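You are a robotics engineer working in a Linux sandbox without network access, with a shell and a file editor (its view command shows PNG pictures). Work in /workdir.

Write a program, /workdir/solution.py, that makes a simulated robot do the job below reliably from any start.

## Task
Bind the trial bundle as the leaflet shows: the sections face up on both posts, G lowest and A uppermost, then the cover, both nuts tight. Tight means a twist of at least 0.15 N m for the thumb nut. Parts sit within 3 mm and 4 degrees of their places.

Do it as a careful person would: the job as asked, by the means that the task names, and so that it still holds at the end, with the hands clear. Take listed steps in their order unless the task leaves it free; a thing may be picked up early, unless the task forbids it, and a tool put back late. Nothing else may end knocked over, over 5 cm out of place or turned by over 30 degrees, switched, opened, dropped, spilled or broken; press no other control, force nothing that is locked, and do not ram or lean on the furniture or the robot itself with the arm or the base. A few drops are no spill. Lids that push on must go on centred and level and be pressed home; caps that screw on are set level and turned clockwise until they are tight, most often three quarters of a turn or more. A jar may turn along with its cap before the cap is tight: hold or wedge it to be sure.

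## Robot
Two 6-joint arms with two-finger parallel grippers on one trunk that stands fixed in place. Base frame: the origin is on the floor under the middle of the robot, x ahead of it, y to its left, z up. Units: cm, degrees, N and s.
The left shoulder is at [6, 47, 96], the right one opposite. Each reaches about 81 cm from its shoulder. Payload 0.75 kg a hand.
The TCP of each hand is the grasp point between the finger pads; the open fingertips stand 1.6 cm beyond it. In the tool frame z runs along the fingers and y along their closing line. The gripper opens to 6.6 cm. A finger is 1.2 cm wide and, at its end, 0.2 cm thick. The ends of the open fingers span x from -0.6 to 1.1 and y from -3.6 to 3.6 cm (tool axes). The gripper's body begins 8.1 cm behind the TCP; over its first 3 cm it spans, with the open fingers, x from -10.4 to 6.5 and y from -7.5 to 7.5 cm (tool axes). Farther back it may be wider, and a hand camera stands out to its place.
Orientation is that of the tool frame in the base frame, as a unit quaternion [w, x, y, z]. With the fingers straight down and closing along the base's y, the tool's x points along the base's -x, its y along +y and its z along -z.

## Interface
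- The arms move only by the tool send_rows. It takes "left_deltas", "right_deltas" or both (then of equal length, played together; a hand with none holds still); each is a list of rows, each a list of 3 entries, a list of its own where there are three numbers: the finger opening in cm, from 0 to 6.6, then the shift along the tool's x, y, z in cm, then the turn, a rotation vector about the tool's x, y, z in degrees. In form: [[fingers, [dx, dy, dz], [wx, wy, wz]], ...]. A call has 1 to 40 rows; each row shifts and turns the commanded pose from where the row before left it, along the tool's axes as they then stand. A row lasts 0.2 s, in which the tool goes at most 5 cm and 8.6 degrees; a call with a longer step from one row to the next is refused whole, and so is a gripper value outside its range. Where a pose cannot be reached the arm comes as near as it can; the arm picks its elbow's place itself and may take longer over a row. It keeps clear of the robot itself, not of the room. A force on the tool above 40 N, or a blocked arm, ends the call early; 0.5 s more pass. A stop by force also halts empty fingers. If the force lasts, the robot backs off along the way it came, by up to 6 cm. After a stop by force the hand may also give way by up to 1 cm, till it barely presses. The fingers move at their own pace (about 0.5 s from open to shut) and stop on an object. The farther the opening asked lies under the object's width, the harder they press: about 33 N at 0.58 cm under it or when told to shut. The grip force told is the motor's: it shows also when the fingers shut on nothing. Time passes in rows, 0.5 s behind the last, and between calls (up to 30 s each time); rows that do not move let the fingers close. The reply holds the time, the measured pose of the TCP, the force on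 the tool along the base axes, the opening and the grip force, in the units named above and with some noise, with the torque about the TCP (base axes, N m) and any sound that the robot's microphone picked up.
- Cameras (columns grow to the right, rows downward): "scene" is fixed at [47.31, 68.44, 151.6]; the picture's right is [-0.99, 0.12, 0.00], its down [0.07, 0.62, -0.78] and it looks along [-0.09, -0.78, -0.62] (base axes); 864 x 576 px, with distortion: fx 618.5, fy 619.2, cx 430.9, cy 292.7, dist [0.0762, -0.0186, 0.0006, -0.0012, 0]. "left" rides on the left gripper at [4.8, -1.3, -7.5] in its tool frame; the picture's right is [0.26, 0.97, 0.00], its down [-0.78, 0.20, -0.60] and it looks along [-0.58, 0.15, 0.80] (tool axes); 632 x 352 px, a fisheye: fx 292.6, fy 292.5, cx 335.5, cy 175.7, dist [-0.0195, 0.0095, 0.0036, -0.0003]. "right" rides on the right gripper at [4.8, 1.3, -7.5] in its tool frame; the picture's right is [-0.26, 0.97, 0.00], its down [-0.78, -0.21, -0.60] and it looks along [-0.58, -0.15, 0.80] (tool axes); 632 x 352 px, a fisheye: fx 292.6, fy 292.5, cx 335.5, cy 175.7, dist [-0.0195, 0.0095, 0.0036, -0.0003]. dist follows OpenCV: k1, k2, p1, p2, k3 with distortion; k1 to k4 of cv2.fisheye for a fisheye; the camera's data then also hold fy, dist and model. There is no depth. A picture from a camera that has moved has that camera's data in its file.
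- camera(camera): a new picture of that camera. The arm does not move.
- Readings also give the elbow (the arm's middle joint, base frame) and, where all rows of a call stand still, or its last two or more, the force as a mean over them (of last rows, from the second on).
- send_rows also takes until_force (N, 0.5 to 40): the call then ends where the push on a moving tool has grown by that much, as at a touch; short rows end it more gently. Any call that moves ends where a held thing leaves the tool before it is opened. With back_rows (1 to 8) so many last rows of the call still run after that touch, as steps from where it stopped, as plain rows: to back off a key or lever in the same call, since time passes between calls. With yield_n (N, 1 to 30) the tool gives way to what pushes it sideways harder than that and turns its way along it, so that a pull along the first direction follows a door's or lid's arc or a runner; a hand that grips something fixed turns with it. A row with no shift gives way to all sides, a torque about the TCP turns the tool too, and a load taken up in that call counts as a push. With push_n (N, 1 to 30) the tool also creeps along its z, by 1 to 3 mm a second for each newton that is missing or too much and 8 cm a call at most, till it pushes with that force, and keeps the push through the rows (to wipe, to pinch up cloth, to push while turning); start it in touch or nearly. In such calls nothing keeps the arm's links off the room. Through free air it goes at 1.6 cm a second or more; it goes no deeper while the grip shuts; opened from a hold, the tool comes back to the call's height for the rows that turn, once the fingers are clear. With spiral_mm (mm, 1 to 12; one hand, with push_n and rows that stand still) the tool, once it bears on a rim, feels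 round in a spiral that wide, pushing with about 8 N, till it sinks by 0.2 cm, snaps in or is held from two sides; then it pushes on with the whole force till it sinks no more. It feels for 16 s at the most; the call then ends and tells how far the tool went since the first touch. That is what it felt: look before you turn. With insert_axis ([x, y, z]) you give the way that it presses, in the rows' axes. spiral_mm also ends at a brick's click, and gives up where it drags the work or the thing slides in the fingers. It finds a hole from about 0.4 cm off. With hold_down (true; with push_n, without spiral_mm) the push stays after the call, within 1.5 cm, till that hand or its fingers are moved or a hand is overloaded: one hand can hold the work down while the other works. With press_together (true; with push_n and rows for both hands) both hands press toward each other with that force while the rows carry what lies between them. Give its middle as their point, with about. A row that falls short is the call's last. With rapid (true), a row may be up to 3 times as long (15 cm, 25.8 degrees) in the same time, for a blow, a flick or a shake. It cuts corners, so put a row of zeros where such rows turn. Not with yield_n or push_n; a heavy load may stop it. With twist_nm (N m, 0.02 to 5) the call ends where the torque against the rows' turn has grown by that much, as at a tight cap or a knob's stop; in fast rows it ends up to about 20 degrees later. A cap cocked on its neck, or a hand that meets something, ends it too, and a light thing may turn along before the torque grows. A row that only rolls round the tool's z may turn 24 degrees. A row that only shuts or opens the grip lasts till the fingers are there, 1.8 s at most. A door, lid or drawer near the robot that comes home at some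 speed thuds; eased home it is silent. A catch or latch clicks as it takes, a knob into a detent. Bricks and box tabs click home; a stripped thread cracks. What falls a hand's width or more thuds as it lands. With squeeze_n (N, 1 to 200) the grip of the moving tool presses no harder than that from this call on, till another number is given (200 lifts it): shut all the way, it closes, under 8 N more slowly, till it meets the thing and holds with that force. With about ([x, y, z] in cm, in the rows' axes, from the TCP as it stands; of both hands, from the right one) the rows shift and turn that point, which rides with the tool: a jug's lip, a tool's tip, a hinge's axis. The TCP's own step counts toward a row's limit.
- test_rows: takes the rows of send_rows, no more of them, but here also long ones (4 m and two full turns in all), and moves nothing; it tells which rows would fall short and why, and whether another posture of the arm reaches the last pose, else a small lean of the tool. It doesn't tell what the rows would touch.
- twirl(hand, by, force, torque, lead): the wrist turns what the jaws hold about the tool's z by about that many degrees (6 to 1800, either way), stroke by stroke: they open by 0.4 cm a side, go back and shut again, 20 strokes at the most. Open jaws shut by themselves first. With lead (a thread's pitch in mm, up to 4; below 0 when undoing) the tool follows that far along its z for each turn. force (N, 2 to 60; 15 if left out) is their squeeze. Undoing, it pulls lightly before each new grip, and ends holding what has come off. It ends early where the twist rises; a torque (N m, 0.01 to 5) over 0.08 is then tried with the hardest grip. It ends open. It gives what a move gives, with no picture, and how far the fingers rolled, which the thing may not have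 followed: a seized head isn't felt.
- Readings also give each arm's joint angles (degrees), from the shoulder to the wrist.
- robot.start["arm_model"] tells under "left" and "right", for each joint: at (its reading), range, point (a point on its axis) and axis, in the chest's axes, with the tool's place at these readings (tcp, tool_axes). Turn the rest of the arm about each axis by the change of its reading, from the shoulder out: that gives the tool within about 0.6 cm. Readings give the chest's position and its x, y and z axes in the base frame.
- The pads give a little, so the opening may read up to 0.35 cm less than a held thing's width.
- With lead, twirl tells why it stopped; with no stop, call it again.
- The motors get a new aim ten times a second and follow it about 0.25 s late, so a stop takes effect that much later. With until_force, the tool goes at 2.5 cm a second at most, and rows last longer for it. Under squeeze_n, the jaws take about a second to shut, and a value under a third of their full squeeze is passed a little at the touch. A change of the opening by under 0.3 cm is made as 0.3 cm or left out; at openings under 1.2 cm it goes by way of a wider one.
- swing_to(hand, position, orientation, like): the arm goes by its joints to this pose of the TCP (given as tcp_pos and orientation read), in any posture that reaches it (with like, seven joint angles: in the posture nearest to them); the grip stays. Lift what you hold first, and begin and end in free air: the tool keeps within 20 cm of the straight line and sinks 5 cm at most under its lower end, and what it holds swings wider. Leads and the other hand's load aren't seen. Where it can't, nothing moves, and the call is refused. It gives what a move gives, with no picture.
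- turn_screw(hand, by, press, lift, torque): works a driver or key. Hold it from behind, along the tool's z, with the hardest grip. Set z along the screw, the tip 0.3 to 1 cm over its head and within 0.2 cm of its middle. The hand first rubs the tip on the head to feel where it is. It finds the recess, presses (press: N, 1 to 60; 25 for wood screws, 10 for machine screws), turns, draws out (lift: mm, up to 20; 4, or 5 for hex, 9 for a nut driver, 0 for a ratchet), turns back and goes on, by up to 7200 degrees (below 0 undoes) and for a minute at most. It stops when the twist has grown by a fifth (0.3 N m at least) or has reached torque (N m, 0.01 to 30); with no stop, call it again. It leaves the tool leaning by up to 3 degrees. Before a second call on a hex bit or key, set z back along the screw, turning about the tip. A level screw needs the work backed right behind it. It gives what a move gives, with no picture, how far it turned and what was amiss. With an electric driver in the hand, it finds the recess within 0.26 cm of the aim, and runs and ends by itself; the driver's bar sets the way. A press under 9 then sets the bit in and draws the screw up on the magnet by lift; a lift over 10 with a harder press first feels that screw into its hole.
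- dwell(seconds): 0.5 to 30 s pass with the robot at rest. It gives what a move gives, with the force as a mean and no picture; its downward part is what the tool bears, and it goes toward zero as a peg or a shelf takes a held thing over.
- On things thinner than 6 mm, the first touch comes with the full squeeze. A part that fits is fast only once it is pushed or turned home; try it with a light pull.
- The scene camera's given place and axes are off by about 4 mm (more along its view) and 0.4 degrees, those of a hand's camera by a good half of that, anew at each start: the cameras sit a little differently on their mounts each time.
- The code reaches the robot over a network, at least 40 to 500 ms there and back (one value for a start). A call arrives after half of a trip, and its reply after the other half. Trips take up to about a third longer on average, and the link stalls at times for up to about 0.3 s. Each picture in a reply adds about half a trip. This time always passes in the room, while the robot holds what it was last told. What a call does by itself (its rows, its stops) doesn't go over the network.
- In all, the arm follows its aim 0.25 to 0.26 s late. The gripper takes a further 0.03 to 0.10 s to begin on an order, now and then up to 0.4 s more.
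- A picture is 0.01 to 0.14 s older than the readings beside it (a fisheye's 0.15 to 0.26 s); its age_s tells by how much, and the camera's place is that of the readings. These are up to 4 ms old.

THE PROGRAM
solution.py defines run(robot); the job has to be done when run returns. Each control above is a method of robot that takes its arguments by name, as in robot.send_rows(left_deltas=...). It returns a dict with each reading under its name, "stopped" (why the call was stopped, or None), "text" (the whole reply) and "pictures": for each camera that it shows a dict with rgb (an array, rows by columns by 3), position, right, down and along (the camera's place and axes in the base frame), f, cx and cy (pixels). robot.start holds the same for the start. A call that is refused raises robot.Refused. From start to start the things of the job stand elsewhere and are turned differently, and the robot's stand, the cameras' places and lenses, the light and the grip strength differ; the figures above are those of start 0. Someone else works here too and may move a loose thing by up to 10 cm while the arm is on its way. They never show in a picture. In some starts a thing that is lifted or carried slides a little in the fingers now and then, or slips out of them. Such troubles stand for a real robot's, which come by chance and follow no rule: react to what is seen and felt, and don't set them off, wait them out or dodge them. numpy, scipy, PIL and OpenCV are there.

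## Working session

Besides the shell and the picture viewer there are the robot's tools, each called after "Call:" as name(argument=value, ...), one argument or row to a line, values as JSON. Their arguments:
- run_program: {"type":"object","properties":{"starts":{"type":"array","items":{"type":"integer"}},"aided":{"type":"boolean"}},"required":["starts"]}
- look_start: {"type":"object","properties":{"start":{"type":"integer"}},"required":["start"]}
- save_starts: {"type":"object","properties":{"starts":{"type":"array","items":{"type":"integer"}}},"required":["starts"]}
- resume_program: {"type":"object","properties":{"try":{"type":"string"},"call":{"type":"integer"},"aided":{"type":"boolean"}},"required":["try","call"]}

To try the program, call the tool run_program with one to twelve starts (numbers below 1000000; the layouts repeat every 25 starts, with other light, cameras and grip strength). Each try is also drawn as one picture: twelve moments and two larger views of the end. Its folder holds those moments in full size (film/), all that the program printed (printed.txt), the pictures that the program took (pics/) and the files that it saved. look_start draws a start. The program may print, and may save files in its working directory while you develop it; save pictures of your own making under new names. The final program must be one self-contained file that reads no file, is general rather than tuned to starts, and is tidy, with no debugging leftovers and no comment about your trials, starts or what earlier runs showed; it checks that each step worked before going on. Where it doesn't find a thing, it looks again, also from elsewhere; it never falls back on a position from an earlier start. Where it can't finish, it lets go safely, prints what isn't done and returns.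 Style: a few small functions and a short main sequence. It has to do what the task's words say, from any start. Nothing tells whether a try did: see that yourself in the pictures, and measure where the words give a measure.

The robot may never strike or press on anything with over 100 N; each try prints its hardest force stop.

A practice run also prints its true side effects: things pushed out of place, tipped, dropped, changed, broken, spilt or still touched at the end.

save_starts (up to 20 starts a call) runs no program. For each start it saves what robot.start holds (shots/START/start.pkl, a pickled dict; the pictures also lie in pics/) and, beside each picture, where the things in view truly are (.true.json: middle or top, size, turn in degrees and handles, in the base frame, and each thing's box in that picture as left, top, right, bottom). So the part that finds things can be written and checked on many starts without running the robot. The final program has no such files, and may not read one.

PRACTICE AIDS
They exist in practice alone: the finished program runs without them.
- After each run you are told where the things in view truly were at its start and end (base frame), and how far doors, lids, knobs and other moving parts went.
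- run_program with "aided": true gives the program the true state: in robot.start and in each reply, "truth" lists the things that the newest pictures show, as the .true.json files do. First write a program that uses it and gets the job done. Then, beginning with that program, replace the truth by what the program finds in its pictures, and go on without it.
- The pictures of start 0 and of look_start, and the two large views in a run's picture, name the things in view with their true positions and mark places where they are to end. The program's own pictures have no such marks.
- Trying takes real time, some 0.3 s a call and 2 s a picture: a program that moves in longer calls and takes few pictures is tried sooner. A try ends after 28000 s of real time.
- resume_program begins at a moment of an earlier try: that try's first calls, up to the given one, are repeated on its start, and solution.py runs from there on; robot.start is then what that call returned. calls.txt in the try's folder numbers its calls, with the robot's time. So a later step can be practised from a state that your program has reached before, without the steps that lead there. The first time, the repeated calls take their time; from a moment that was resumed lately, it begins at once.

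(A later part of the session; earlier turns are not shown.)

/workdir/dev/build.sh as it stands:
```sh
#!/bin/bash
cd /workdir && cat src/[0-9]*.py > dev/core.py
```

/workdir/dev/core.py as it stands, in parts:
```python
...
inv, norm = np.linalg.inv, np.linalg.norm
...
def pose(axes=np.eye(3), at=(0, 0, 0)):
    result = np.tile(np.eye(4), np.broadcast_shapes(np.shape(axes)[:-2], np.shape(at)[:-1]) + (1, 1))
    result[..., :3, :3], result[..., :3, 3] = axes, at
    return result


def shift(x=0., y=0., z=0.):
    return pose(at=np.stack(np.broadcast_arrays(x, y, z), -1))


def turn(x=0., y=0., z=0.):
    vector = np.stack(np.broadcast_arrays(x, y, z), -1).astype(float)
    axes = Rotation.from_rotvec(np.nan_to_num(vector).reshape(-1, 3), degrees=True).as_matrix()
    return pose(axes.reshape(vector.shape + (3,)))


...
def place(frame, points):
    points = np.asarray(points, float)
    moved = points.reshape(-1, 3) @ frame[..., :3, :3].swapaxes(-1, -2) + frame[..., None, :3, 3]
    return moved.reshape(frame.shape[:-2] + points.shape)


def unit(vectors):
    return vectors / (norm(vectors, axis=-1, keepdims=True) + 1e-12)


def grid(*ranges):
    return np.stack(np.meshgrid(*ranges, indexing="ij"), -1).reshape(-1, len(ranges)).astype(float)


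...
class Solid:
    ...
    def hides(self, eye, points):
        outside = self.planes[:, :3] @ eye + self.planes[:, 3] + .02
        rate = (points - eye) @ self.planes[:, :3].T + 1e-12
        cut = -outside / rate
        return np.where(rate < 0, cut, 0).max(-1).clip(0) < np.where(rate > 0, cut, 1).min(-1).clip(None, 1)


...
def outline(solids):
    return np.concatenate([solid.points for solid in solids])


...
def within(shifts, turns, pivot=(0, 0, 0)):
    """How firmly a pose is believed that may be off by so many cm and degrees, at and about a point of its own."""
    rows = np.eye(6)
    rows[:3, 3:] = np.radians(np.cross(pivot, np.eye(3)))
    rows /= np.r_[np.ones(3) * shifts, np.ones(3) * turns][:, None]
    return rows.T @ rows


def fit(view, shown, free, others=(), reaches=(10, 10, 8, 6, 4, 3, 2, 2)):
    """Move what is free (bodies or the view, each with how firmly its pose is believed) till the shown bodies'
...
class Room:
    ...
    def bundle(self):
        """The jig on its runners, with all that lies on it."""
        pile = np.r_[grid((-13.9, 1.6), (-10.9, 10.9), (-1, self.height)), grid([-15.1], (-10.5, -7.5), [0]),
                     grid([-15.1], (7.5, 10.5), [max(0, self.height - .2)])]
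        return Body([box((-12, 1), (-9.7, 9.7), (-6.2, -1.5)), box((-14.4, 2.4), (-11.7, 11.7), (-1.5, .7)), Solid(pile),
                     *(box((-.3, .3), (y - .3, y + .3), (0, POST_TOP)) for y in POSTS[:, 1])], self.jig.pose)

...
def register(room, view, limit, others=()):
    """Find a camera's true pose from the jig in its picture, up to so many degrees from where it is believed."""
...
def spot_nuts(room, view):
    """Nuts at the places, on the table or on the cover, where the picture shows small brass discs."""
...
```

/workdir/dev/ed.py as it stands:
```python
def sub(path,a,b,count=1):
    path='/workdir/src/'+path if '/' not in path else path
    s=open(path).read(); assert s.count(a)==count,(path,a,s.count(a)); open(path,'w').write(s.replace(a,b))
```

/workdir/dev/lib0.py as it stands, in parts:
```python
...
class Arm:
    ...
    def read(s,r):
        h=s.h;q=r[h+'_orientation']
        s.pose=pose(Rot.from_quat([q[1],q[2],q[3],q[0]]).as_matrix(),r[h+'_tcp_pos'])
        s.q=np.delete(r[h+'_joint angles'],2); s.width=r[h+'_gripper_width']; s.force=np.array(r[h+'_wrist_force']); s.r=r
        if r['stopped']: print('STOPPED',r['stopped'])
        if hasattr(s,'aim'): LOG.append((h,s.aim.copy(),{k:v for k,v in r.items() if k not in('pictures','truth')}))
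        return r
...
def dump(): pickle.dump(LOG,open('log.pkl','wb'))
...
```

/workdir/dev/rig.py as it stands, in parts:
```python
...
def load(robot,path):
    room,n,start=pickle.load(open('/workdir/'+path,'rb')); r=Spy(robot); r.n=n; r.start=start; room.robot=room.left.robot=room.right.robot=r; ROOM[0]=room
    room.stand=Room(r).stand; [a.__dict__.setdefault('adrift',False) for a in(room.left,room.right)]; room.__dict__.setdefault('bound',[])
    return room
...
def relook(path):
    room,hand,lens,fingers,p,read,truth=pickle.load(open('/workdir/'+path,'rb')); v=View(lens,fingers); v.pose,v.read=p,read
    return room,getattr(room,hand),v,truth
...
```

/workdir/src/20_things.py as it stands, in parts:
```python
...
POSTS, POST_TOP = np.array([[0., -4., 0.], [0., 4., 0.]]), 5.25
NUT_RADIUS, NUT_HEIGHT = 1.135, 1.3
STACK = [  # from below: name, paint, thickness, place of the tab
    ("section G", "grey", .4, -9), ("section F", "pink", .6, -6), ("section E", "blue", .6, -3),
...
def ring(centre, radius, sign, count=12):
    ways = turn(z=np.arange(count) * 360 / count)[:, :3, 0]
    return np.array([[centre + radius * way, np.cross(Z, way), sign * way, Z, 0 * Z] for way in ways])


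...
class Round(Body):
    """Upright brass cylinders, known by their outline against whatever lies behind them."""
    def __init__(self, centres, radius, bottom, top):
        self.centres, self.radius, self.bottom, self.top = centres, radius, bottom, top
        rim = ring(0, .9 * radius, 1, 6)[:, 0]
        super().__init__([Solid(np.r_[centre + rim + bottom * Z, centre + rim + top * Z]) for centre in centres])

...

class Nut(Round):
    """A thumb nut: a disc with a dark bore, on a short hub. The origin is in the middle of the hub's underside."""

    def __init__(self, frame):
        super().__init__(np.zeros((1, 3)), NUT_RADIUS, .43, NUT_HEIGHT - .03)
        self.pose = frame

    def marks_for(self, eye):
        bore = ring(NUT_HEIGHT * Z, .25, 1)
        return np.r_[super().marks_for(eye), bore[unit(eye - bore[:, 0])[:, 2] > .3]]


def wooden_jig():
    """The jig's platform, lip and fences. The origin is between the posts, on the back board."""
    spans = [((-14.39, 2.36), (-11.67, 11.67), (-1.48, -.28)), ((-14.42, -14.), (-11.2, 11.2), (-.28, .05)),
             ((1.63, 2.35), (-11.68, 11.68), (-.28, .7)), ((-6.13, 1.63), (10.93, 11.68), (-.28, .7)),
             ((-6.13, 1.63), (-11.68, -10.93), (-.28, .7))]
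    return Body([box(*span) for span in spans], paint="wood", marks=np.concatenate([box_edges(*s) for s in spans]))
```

View /workdir/view/a.png

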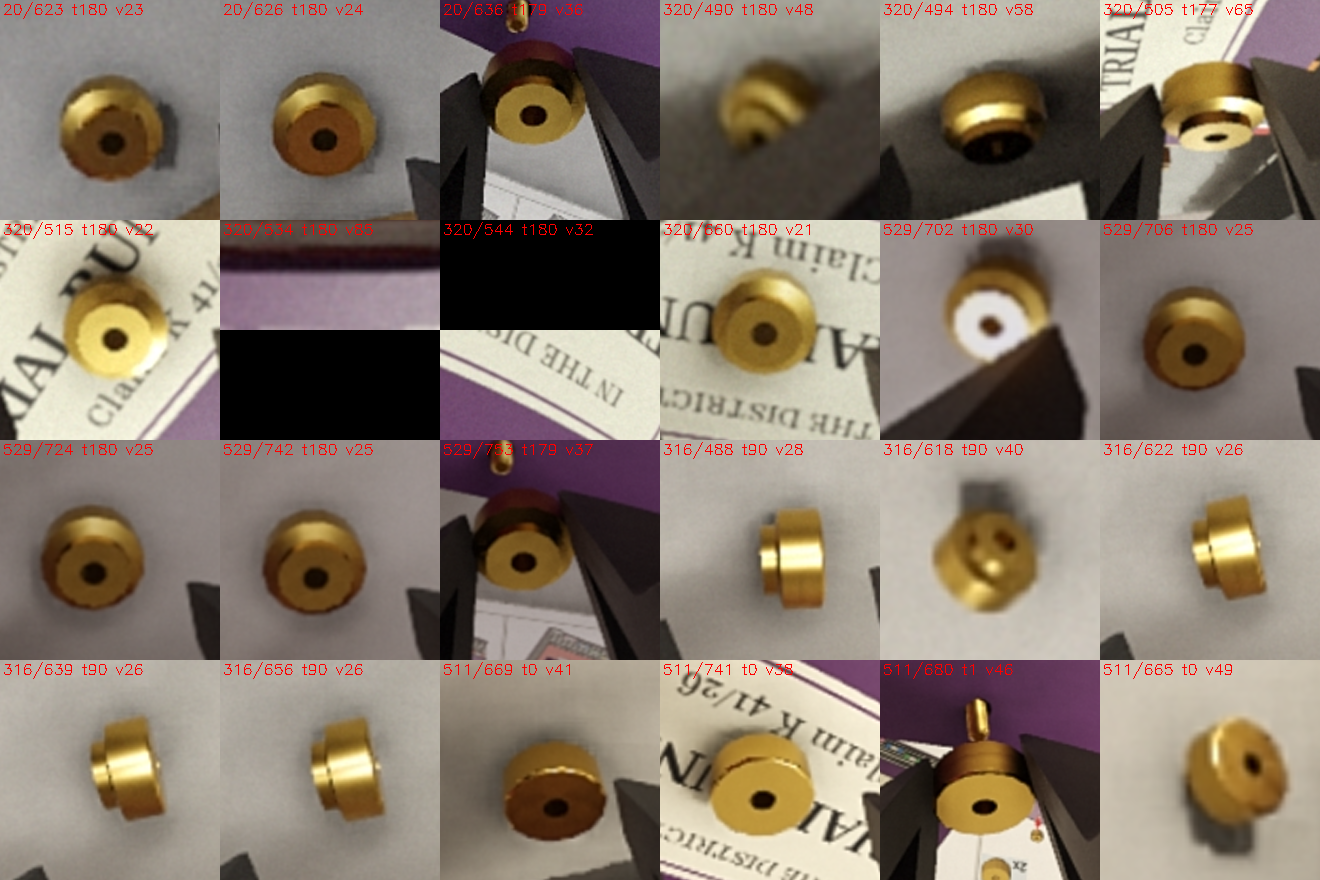

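```bash
cd /workdir && mkdir -p keep/src_050 && cp src/* keep/src_050/ && python3 - <<'E'
import sys; sys.path.insert(0,'dev')
from ed import sub
s=open('src/20_things.py').read()
a=s.index('class Nut(Round):'); b=s.index('def wooden_jig')
s=s[:a]+'''class Nut(Body):
    """A thumb nut: a disc with a dark bore, on a short hub. The origin is in the middle of the hub's underside."""
    disc, hub = Round([0 * Z], NUT_RADIUS, .43, NUT_HEIGHT - .03), Round([0 * Z], .75, .02, .43)
    bore = ring(NUT_HEIGHT * Z, .25, 1)
    bore = np.r_[bore, ring(0 * Z, .25, 1) * [1, 1, -1]]

    def __init__(self, frame):
        super().__init__(self.disc.solids + self.hub.solids, frame)

    @property
    def foot(self):
        """The place on the ground under the disc's middle."""
        return shift(*place(self.pose, DISC * Z)[:2], place(self.pose, outline(self.solids))[:, 2].min() - .02)

    def marks_for(self, eye):
        marks = [self.bore[(unit(eye - self.bore[:, 0]) * self.bore[:, 3]).sum(-1) > .3]]
        for part, other in permutations((self.disc, self.hub)):
            rim = part.marks_for(eye)
            marks.append(rim[~other.solids[0].hides(eye, 2 * (rim[:, 0] - .1 * rim[:, 2]) - eye)])
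        return np.concatenate(marks)


'''+s[b:]
s=s.replace("rim = ring(0, .9 * radius, 1, 6)[:, 0]","rim = ring(0, radius, 1)[:, 0]")
s=s.replace("NUT_RADIUS, NUT_HEIGHT = 1.135, 1.3\n","""NUT_RADIUS, NUT_HEIGHT, DISC = 1.135, 1.3, .85  # the last is the height of the disc's middle
ON_HEAD, ON_RIM = shift(z=NUT_HEIGHT) @ turn(y=180), shift(-DISC, 0, NUT_RADIUS) @ turn(y=90)
""")
open('src/20_things.py','w').write(s)
E
dev/build.sh; cat > dev/nl3.py <<'E'
"""stance classification on saved looks"""
import os; os.environ['OMP_NUM_THREADS']=os.environ['OPENBLAS_NUM_THREADS']='1'
import sys; sys.path.insert(0,'/workdir/dev')
from rig import *
from multiprocessing import Pool
core.print=lambda *a:None
def one(a):
    d,n,f,T=a; room,arm,view,truth=relook(f'{d}/look{n:03d}.pkl'); O=[]
    if f=='find_nut' and register(room,ex:=copy(view),3,room.bound): view=ex
    for nut in spot_nuts(room,view)[:4]:
        t=min(T,key=lambda t:norm(t[0]-nut.pose[:3,3]),default=None); tilt=t[1] if t and norm(t[0]-nut.pose[:3,3])<2.5 else -1
        screens=[room.bundle(), room.stand, *room.sorters]; R=[]
        near=shift(*grid(*[(0, -.4, .4, -.8, .8)] * 2).T); n9=shift(*grid(*[(0, -.5, .5)] * 2).T)
        for starts in near,near@ON_HEAD,(n9[:,None]@turn(z=np.arange(0,360,30))@ON_RIM).reshape(-1,4,4):
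            r=[]
            for s in starts:
                e=Nut(nut.pose@s); A=block_diag(*[e.pose[:3,:3]]*2); doubt=A.T@within((.6,.6,.15),(.5,.5,.5+10*(abs(s[2,2])<.5)))@A
                r.append((*fit(view,[e],{e:doubt},screens,(8,6,4,3,2,2))[0],e.pose))
            R.append(r)
        O.append((d[5:],n,f[0],tilt,R))
    return O
if __name__=='__main__':
    J=[a for a in pickle.load(open('/tmp/nl1.pkl','rb')) if a[2] in('find_nut','pick_nut') and (a[0][5:8]>='048' or any(t[1]>40 for t in a[3]))]
    print(len(J)); R=sum(Pool(2).map(one,J,1),[]); pickle.dump(R,open('/tmp/nl3.pkl','wb'))
E
time timeout 570 python3 dev/nl3.py
```

```text
259
real	9m30.015s
user	0m0.592s
sys	0m0.102s
```

```bash
cd /workdir; ps aux | grep python | head; ls; ls src dev keep; wc -l src/*
```

```text
agent     7056  0.0  0.0   4320  2684 ?        S    00:57   0:00 grep python
dev
final.py
geo2.pkl
keep
pics
runs
shots
solution.py
src
start0
view
dev:
__pycache__
b1.py
b2.py
build.sh
c1.py
c2.py
cam.py
col2.py
colstat.py
core.py
core_old.py
creep.py
d2.py
drops.py
dry.py
dry2.py
ds1.py
dv.py
ed.py
err1.py
err2.py
f.sh
feas.py
final.py
fing.py
geo1.py
geo2.py
geo3.py
geo4.py
id1.py
j1.py
j2.py
j3.py
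k1.py
kin.py
layouts.py
lg1.py
lib0.py
lk.py
lk2.py
mont.py
n1.py
n10.py
n11.py
n2.py
n3.py
n4.py
n5.py
n6.py
n7.py
n8.py
n9.py
nl1.py
nl2.py
nl3.py
o1.py
p1.py
p2.py
pp1.py
r.sh
rep.py
rig.py
s1.py
s2.py
se1.py
se2.py
sheet.py
slips.py
so1.py
so2.py
sol_main.py
sw1.py
t1.py
t10.py
t11.py
t12.py
t13.py
t14.py
t15.py
t16.py
t17.py
t18.py
t19.py
t2.py
t20.py
t21.py
t22.py
t3.py
t4.py
t5.py
t6.py
t7.py
t8.py
t9.py
th1.py
th2.py
th3.py
tn.py
topdown.py
tq.py
tq2.py
truths.py
u1.py
wo.py

keep:
final_042.py
src_050

src:
00_head.py
10_space.py
20_things.py
30_vision.py
40_arm.py
50_room.py
60_survey.py
70_plates.py
80_nuts.py
90_main.py
   14 src/00_head.py
   79 src/10_space.py
  128 src/20_things.py
  199 src/30_vision.py
  224 src/40_arm.py
  165 src/50_room.py
  146 src/60_survey.py
  327 src/70_plates.py
  362 src/80_nuts.py
   34 src/90_main.py
 1678 total
```

```bash
cd /workdir; diff -r src keep/src_050; cat src/80_nuts.py
```

```text
diff -r src/20_things.py keep/src_050/20_things.py
5,6c5
< NUT_RADIUS, NUT_HEIGHT, DISC = 1.135, 1.3, .85  # the last is the height of the disc's middle
< ON_HEAD, ON_RIM = shift(z=NUT_HEIGHT) @ turn(y=180), shift(-DISC, 0, NUT_RADIUS) @ turn(y=90)
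---
> NUT_RADIUS, NUT_HEIGHT = 1.135, 1.3
82c81
<         rim = ring(0, radius, 1)[:, 0]
---
>         rim = ring(0, .9 * radius, 1, 6)[:, 0]
99c98
< class Nut(Body):
---
> class Nut(Round):
101,103d99
<     disc, hub = Round([0 * Z], NUT_RADIUS, .43, NUT_HEIGHT - .03), Round([0 * Z], .75, .02, .43)
<     bore = ring(NUT_HEIGHT * Z, .25, 1)
<     bore = np.r_[bore, ring(0 * Z, .25, 1) * [1, 1, -1]]
106,111c102,103
<         super().__init__(self.disc.solids + self.hub.solids, frame)
< 
<     @property
<     def foot(self):
<         """The place on the ground under the disc's middle."""
<         return shift(*place(self.pose, DISC * Z)[:2], place(self.pose, outline(self.solids))[:, 2].min() - .02)
---
>         super().__init__(np.zeros((1, 3)), NUT_RADIUS, .43, NUT_HEIGHT - .03)
>         self.pose = frame
114,118c106,107
<         marks = [self.bore[(unit(eye - self.bore[:, 0]) * self.bore[:, 3]).sum(-1) > .3]]
<         for part, other in permutations((self.disc, self.hub)):
<             rim = part.marks_for(eye)
<             marks.append(rim[~other.solids[0].hides(eye, 2 * (rim[:, 0] - .1 * rim[:, 2]) - eye)])
<         return np.concatenate(marks)
---
>         bore = ring(NUT_HEIGHT * Z, .25, 1)
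>         return np.r_[super().marks_for(eye), bore[unit(eye - bore[:, 0])[:, 2] > .3]]
# ---------------------------------------------------------------- the nuts

NUT_OPENING = 3.5
HANDY = 1.5  # the greatest effort at which a nut is brought to its post
TIGHT = .15  # N m
RUN_DOWN = 1950  # a nut turns freely by at least so many degrees before it meets the cover
KEPT_OUT = Body([box((-40, 18.6), (-90, 90), (78, 84.2))])
LOOKOUTS = [[(-20, -14), (-19, 0), (-20, 14)], [(-14, -16), (-6, -16), (1, -16)], [(-14, 16), (-6, 16), (1, 16)],
            [(-16, -8), (-16, 0), (-16, 8)], [(-28, -12), (-28, 0), (-28, 12)], [(-25, -25), (-10, -25)], [(-25, 25), (-10, 25)]]


def pinch(yaw, tilt, roll=0.):
    """The tool on a standing nut, turned about the nut's axis and leaning, with its tips just off the ground."""
    lean = np.radians(tilt)
    height = .35 + .55 * np.cos(lean) + .7 * abs(np.sin(lean))
    return shift(z=height) @ turn(z=yaw) @ turn(x=roll) @ turn(y=180 + tilt) @ shift(z=-1.05)


def effort(arm, joints):
    """A cost for fine work, which a stretched arm does badly."""
    return arm.strain(joints) + ((52 - joints[..., 2]) / 14).clip(0) ** 2


def room_around(room, arm, tools):
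    """How far a hand at these poses stays from all but the ground under its fingertips, and how far it is read
    to stay from the zone round the stand that the controller keeps it out of."""
    joints = arm.solve(tools).reshape(-1, 6)
    others = [body for body in room.obstacles(arm) if body is not room.table and body.pose is not room.jig.pose]
    hand = outline(gripper(NUT_OPENING))
    upper = place(tools.reshape(-1, 4, 4), hand[hand[:, 2] < -2])
    read = place(links(arm.shoulder, arm.side, joints - arm.errors[:6])[2], hand)
    clear = np.c_[gaps(arm, joints, others, NUT_OPENING), distances(upper, [room.table, room.bundle()]), distances(read, [KEPT_OUT])]
    return clear.min(-1).reshape(tools.shape[:-2])


def spot_nuts(room, view):
    """Nuts at the places, on the table or on the cover, where the picture shows small brass discs."""
    xs, ys = np.arange(-38, 9, .25), spread(42, .25)
    feet = grid(xs, ys, [TABLE - BOARD])
    feet[(abs(feet[:, 0] + 6.2) < 7.7) & (abs(feet[:, 1]) < 10.8), 2] = room.height
    feet = place(room.jig.pose, feet).reshape(len(xs), len(ys), 3)
    points = feet + .8 * Z
    sight = unit(points - view.pose[:3, 3])
    side = unit(np.cross(Z, sight))
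    ways = [np.cos(angle) * side + np.sin(angle) * np.cross(sight, side) for angle in np.radians(np.arange(0, 360, 45))]
    red, green, blue = cv2.split(cv2.GaussianBlur(view.rgb, (0, 0), 1))
    brass = (9 * (3 * green - red - 2 * blue) / (red + green + blue + .03) - 1.25).clip(0, 1)
    inside, around = (np.mean([sample(brass, view.project(points + radius * way)) for way in ways], axis=0) for radius in (.6, 1.7))
    score = cv2.GaussianBlur(inside - 1.3 * around, (0, 0), 1)
    peaks = np.flatnonzero((score == cv2.dilate(score, np.ones((13, 13)))) & (score > .2))
    peaks = peaks[np.argsort(-score.flat[peaks])]
    feet, points, sight = (each.reshape(-1, 3)[peaks] for each in (feet, points, sight))
    screens = [room.bundle(), *room.sorters, *room.furniture()]
    taken = [Nut(room.jig.pose @ shift(*post + z * Z)) for post in POSTS for z in (room.height, POST_TOP - .5)]
    shown = view.sees(points, screens) & view.clear(points + 5 * sight, taken) if len(peaks) else []
    print("spots", score.flat[peaks][shown], feet[shown].ravel())
    return [Nut(shift(*foot)) for foot in feet[shown]]


def see_nut(room, view, nut, doubt, motions=(np.eye(4),)):
    """Fit a nut to a picture, starting after each of these motions, of which the first is the likeliest.
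    Tell whether the best fit is good."""
    tries, screens = [Nut(motion @ nut.pose) for motion in motions], [room.bundle(), room.stand, *room.sorters]
    mets = [fit(view, [each], {each: doubt}, screens, (8, 6, 4, 3, 2, 2))[0] for each in tries]
    best = np.argmax([2 * found - shown - 5 * (i > 0) for i, (found, shown) in enumerate(mets)])
    print("nut", best, mets[best], tries[best].pose[:3, 3], tries[best].pose[:3, 2])
    if matched(mets[best], 16, .6):
        nut.pose = tries[best].pose
    return matched(mets[best], 16, .6)


def nuts_in(room, view):
    """The loose nuts that a picture shows."""
    nearby = shift(*grid(*[(0, -.4, .4, -.8, .8)] * 2).T)
    return [nut for nut in spot_nuts(room, view)[:4] if see_nut(room, view, nut, within((.6, .6, .15), .5), nearby)]


def find_nut(room):
    arm, tried = room.right, []
    park(room, room.left)
    arm.grip(6.6)
    for spots in LOOKOUTS * 2:
        ghosts = [Nut(room.jig.pose @ shift(x, y, TABLE - BOARD)) for x, y in spots]
        screens = [room.bundle(), room.stand, *room.sorters]
        tried.append(viewpoint(room, arm, ghosts, 24, tried, screens=screens, cone=50))
        travel(room, arm, tried[-1])
        view = arm.look()
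        if register(room, exact := copy(view), 3, room.bound):
            arm.calibrate(view := exact)
        if nuts := nuts_in(room, view):
            return nuts[0]
    raise Unfinished("a nut is not found")


def placings(arm, tools, frame):
    """For each way of holding a nut: the best turn at which to bring it to that frame, and what this costs."""
    frames = frame @ turn(z=np.arange(0, 360, 15))
    joints = arm.solve(frames[:, None] @ tools)
    costs = effort(arm, joints) + abs(joints[..., 5]) / 300
    return frames[costs.argmin(0)], costs.min(0)


def plan_pinch(room, arm, nut, post):
    """The pose of an arm's tool on a loose nut that leaves most room and, if it can, also suits the post; and its cost."""
    random, most = np.random.default_rng(0), np.array([np.inf, 52, 10])
    cases = random.uniform([0, -50, -10], [360, 50, 10], (2500, 3)) * np.c_[np.ones((2500, 2)), random.random(2500) ** 3]
    for scale in 6, 3, 1.5, .7, 0:
        tools = pinch(*cases.T)
        poses = nut.pose @ tools @ APPROACH
        clear = room_around(room, arm, poses).min(0)
        costs = (effort(arm, arm.solve(poses)).max(0) + 2 * (1.8 - clear).clip(0) ** 2 - 20 * clear.clip(None, 0)
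                 + abs(cases[:, 2]) / 6 + abs(cases[:, 1]) / 60
                 + (placings(arm, tools, post)[1].clip(0, HANDY) if arm is room.right else 2.5))
        best = np.argsort(costs)[:30]
        cases = np.r_[cases[best], cases[best].repeat(10, 0) + random.normal(0, scale, (300, 3))].clip(-most, most)
    print("pinch", arm.hand, cases[0], clear[best[0]], costs[best[0]], arm.solve(poses[0, best[0]]))
    return costs[best[0]], arm, tools[best[0]]


def squared(tool, nut):
    """How a nut lies in the hand once the pads have centred it and squared it up."""
    seen = inv(tool) @ nut.pose @ shift(z=.85)
    return shift(seen[0, 3], 0, seen[2, 3]) @ turn(y=np.degrees(np.arctan2(seen[0, 2], seen[2, 2]))) @ shift(z=-.85)


def slide(room, sorter, way):
    """Take an empty sorter by the walls of a middle slot and slide it along the table."""
    arm = room.left if sorter.pose[1, 3] > room.jig.pose[1, 3] else room.right
    slot, yaw, tilt = grid((-2.75, 2.75), (0, 180), spread(30, 10)).T
    tools = sorter.pose @ shift(0, slot, 3.2) @ pinch(yaw, tilt)
    tool = tools[np.argmin(effort(arm, arm.solve(np.array([tools, shift(*way) @ tools]))).sum(0) + abs(tilt) / 60)]
    park(room, room.other(arm))
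    travel(room, arm, arm.solve(tool @ APPROACH[-1, 0]))
    arm.grip(4.4)
    arm.close_in(tool, 2, .4)
    arm.grip(0, 15)
    print("slide", arm.width, way)
    if arm.width > 1:
        arm.glide(shift(*way + .2 * Z) @ tool, .3)
        sorter.move(shift(*way))
        sorter.aside = sorter.aside + way
    arm.grip(4.4)
    arm.glide(arm.tool @ APPROACH[-1, 0])
    park(room, arm)


def choose_pinch(room, nut, post):
    """The arm that takes a nut and its tool's pose on it: the right one, unless the left gets at it much better.
    A sorter that is in the way of both is slid aside."""
    for _ in range(3):
        plans = [plan_pinch(room, room.right, nut, post)]
        if plans[0][0] > 4:
            park(room, room.right)
            plans.append(plan_pinch(room, room.left, nut, post))
        cost, arm, tool = min(plans, key=lambda plan: plan[0])
        near = [sorter for sorter in room.sorters if distances(nut.pose[None, :3, 3], [sorter]) < 8 and not sorter.aside.any()]
        if cost < 8 or not near:
            break
        slide(room, near[0], 8 * unit((near[0].pose - nut.pose)[:3, 3] * [1, 1, 0]))
    if cost > 40:
        raise Unfinished("no hand can get at a nut")
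    park(room, room.other(arm))
    return arm, tool


def pick_nut(room, nut, post):
    """Take a nut up, from its last known place if there is one; give the arm and the pose of its tool on the nut."""
    for attempt in range(8):
        nut = nut or find_nut(room)
        (arm, tool), aimed = choose_pinch(room, nut, post), nut.pose[:3, 3]
        travel(room, arm, arm.solve(nut.pose @ tool @ APPROACH[-1, 0]))
        arm.grip(NUT_OPENING)
        nut = min(nuts_in(room, arm.look()), key=lambda seen: norm(seen.pose[:3, 3] - aimed), default=None)
        if not nut or norm(nut.pose[:3, 3] - aimed) > 1.5:
            continue
        nut.pose = shift(*nut.pose[:3, 3])
        if arm.close_in(nut.pose @ tool, 1.5) < .35 + .1 * attempt:
            arm.grip(0)
        print("grip", arm.width, twist(inv(nut.pose @ tool) @ arm.tool))
        if abs(arm.width - 2 * NUT_RADIUS) < .4:
            arm.held, arm.in_hand = nut, squared(arm.tool, nut)
        else:
            arm.grip(NUT_OPENING)
        with suppress(Dropped):
            arm.glide(shift(z=.5) @ arm.tool @ APPROACH[-1, 0], .4)
        if arm.held:
            return arm, tool
    raise Unfinished("a nut can't be taken up")


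def see_held_nut(room, arm, view):
    doubt = within((.15, .1, .15), (2, 6, .1), .85 * Z)
    slips = about(arm.tool @ shift(z=1.05), (0, -.35, .35), [0], (0, -.35, .35), [0], (0, -12, 12, -24, 24), [0])
    if not see_nut(room, view, arm.held, doubt, slips):
        return False
    arm.in_hand = inv(arm.tool) @ arm.held.pose
    return True


def release_nut(arm):
    arm.held = None
    arm.grip(NUT_OPENING)
    arm.glide(arm.tool @ APPROACH[-1, 0])


def resting_place(room, arm):
    """Where a hand can stand its nut so that the right one gets at it with ease: on the cover or before the jig."""
    spots = [[-8, 0, room.height]] if arm is room.right else grid((-28, -25, -22), spread(21, 3), [TABLE - BOARD])
    frames = (room.jig.pose @ shift(*np.transpose(spots))[:, None] @ turn(z=np.arange(0, 360, 15))).reshape(-1, 4, 4)
    tools, crowding = frames @ inv(arm.in_hand), [room.stand, *room.sorters]
    costs = effort(arm, arm.solve(tools)) + (2 - room_around(room, arm, tools)).clip(0) ** 2
    costs += (9 - distances(frames[:, None, :3, 3] + 5 * Z, crowding).min(-1)).clip(0) / 2
    return frames[np.argmin(costs + norm(frames[:, :3, 3] - room.right.shoulder[:3, 3], axis=1) / 20)]


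def rest_nut(room, arm):
    """Stand the held nut down, to take it anew from there."""
    nut, frame = arm.held, resting_place(room, arm)
    travel(room, arm, arm.solve(shift(z=3) @ frame @ inv(arm.in_hand)))
    see_held_nut(room, arm, arm.look())
    arm.settle(shift(z=.3) @ frame @ inv(arm.in_hand), .4, point=arm.in_hand[:3, 3])
    arm.glide(shift(z=frame[2, 3] - .1 - nut.pose[2, 3]) @ arm.tool, .07)
    release_nut(arm)
    park(room, room.left)
    return Nut(shift(*frame[:3, 3]))


def sight_post(room, view, post, others):
    """Where a post's tip is for the right arm, from a picture of its own camera."""
    tries = []
    for start in shift(*grid((0, -.6, .6), (0, -.6, .6)).T):
        moved, cover, posts = copy(view), copy(room.stack[-1]), copy(room.posts)
        moved.pose = start @ view.pose
        free = {moved: within(.5, 1, place(inv(view.pose), post[:3, 3])), cover: within((.1, .1, .03), .3), posts: within((.1, .1, .01), .2)}
        met = fit(moved, [cover, posts, room.jig], free, [*others, *room.bound], (14, 14, 10, 8, 6, 4, 3, 2))
        seen = place(view.pose @ inv(moved.pose) @ posts.pose @ inv(room.posts.pose), post[:3, 3])
        tries.append(((1, 3, 0) @ met @ (2, -1), seen))
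        if matched(met[0], 40, .65) and matched(met[1], 10, .75):
            break
    print("post", len(tries), met.ravel(), max(tries, key=lambda entry: entry[0])[1] - post[:3, 3])
    return max(tries, key=lambda entry: entry[0])[1]


def seat_nut(room, post):
    """Put the held nut on a post by sight and let go of it; tell whether it went on."""
    arm, nut = room.right, room.right.held
    for attempt in range(3):
        (frame,), (cost,) = placings(arm, inv(arm.in_hand)[None], post)
        if attempt and cost > HANDY:
            break
        tool = frame @ inv(arm.in_hand)
        travel(room, arm, arm.solve(shift(z=4) @ tool))
        arm.glide(shift(*Z - unit(tool[:3, 0] * [1, 1, 0])) @ tool)
        view = arm.look()
        if not see_held_nut(room, arm, view) or (attempt and nut.pose[2, 2] < np.cos(np.radians(7))):
            break
        tip = sight_post(room, view, post, [nut])
        arm.settle(pose(frame[:3, :3], tip + .45 * Z) @ inv(arm.in_hand), .07, point=arm.in_hand[:3, 3])
        arm.glide(shift(z=tip[2] - .8 - nut.pose[2, 3]) @ arm.tool, .07)
        arm.rub_down(8)
        seen = see_held_nut(room, arm, arm.look())
        off = nut.pose[:3, 3] - tip
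        print("seat", off)
        if seen and off[2] < -.53 and norm(off[:2]) < .8:
            release_nut(arm)
            return True
        arm.glide(shift(z=2) @ arm.tool, .2)
    return False


def plan_strokes(room, foot):
    """The tool's poses on a nut, 5 degrees apart, in the longest clockwise stroke that needs little lean."""
    arm, yaws, best = room.right, np.arange(720, 0, -5), (0,)
    for tilt in np.arange(0, -45, -4):
        tools = foot @ pinch(yaws, tilt)
        good = (effort(arm, arm.solve(tools)) < .5) & (room_around(room, arm, tools) > 1.2)
        for run in np.split(np.arange(len(yaws)), np.flatnonzero(np.diff(good)) + 1):
            if good[run[0]] and min(len(run), 60) + tilt / 5 > best[0]:
                best = min(len(run), 60) + tilt / 5, pinch(yaws[run[:60]], tilt)
                plan = tilt, yaws[run[:60]][[0, -1]]  # dbg
    if not best[0]:
        raise Unfinished("the right hand can't turn a nut on its post")
    print("strokes", *plan)
    return best[1]


def stroke(arm, tools, careful_from):
    """Turn the gripped nut through these poses; from the given one on in short steps, till it is well tight or the
    pads slip. Give how many poses were passed, the greatest twist felt, and whether the pads slipped."""
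    done, felt, narrowest, across = 0, 0, arm.width, (inv(tools[0]) @ arm.tool)[0, 3]
    while done < len(tools) - 1:
        path = tools[done + 1:max(done + 3, careful_from) + 1]
        went, done = arm.follow(arm.solve(path)), done + len(path)
        felt = max(felt, now := arm.reply["right_torque"] @ arm.told[:3, 2] / arm.told[2, 2])
        drift, narrowest = (inv(tools[done]) @ arm.tool)[0, 3] - across, min(narrowest, arm.width)
        slipped = not went or abs(drift) > .55 or arm.width > narrowest + .08 or arm.width < 1.92
        LOG.append(f"{5 * done}:{now:.2f}/{drift:.1f}/{arm.width}")
        if slipped or felt > well_tight(tools[0]):
            break
    return done, felt, slipped


def well_tight(tool):
    """The twist to be felt on a tight nut: more with a leaning tool, which also feels other loads."""
    return 2 * TIGHT + .1 * norm(tool[:2, 2])


def find_on_post(room, post, tool, turned):
    """Look at the nut on a post, turned on by so many degrees; give where it will stand once it is tight, or None."""
    arm, sunk = room.right, .45 * min(1, turned / RUN_DOWN)
    nut = Nut(shift(z=-.65 - sunk) @ post)
    travel(room, arm, arm.solve(shift(z=2.8) @ post @ tool))
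    arm.glide(shift(z=.8) @ post @ tool)
    if see_nut(room, arm.look(), nut, within(.4, .5), shift(*grid((0, -.4, .4), (0, -.4, .4)).T)):
        return shift(*nut.pose[:3, 3] - (.45 - sunk) * Z)


def screw_down(room, post):
    """Turn a nut clockwise, stroke by stroke, till it is well tight or the hardest grip can do no more,
    and a new grip soon finds the same. Tell whether it got tight."""
    arm, seat, turned, tight = room.right, shift(z=room.height - POST_TOP) @ post, 0, False
    tools = plan_strokes(room, seat)
    for _ in range(4):
        foot = find_on_post(room, post, tools[0], turned)
        while foot is not None and turned < 2 * RUN_DOWN:
            arm.settle(foot @ tools[0], .25)
            arm.grip(0)
            if abs(arm.width - 2 * NUT_RADIUS) > .4:
                break
            done, felt, slipped = stroke(arm, foot @ tools, 0 if tight else (RUN_DOWN - turned) // 5)
            turned += 5 * done
            was_tight, tight = tight, felt > (TIGHT if slipped else well_tight(tools[0]))
            print("stroke", turned, *LOG, "SLIP" * bool(slipped))
            LOG.clear()
            if tight and was_tight and 5 * done <= 90 and turned > RUN_DOWN:
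                room.bound.append(Nut(seat))
                release_nut(arm)
                return True
            arm.grip(NUT_OPENING)
            arm.follow(arm.solve(shift(z=1.5) @ foot @ tools[done::-1]))
        release_nut(arm)
    return False


def bind(room, post):
    """Put a nut on the post whose tip has this pose, and tighten it."""
    nut = None
    for _ in range(8):
        try:
            arm, tool = pick_nut(room, nut, post)
            handy = abs(tool[2, 1]) < .07 and tool[2, 2] < -.85 and placings(arm, tool[None], post)[1][0] < HANDY
            if not (arm is room.right and (nut or handy) and seat_nut(room, post)):
                nut = rest_nut(room, arm)
            elif screw_down(room, post):
                return
            else:
                nut = None
        except Dropped:
            nut = None
    raise Unfinished("a nut is not tight")
```

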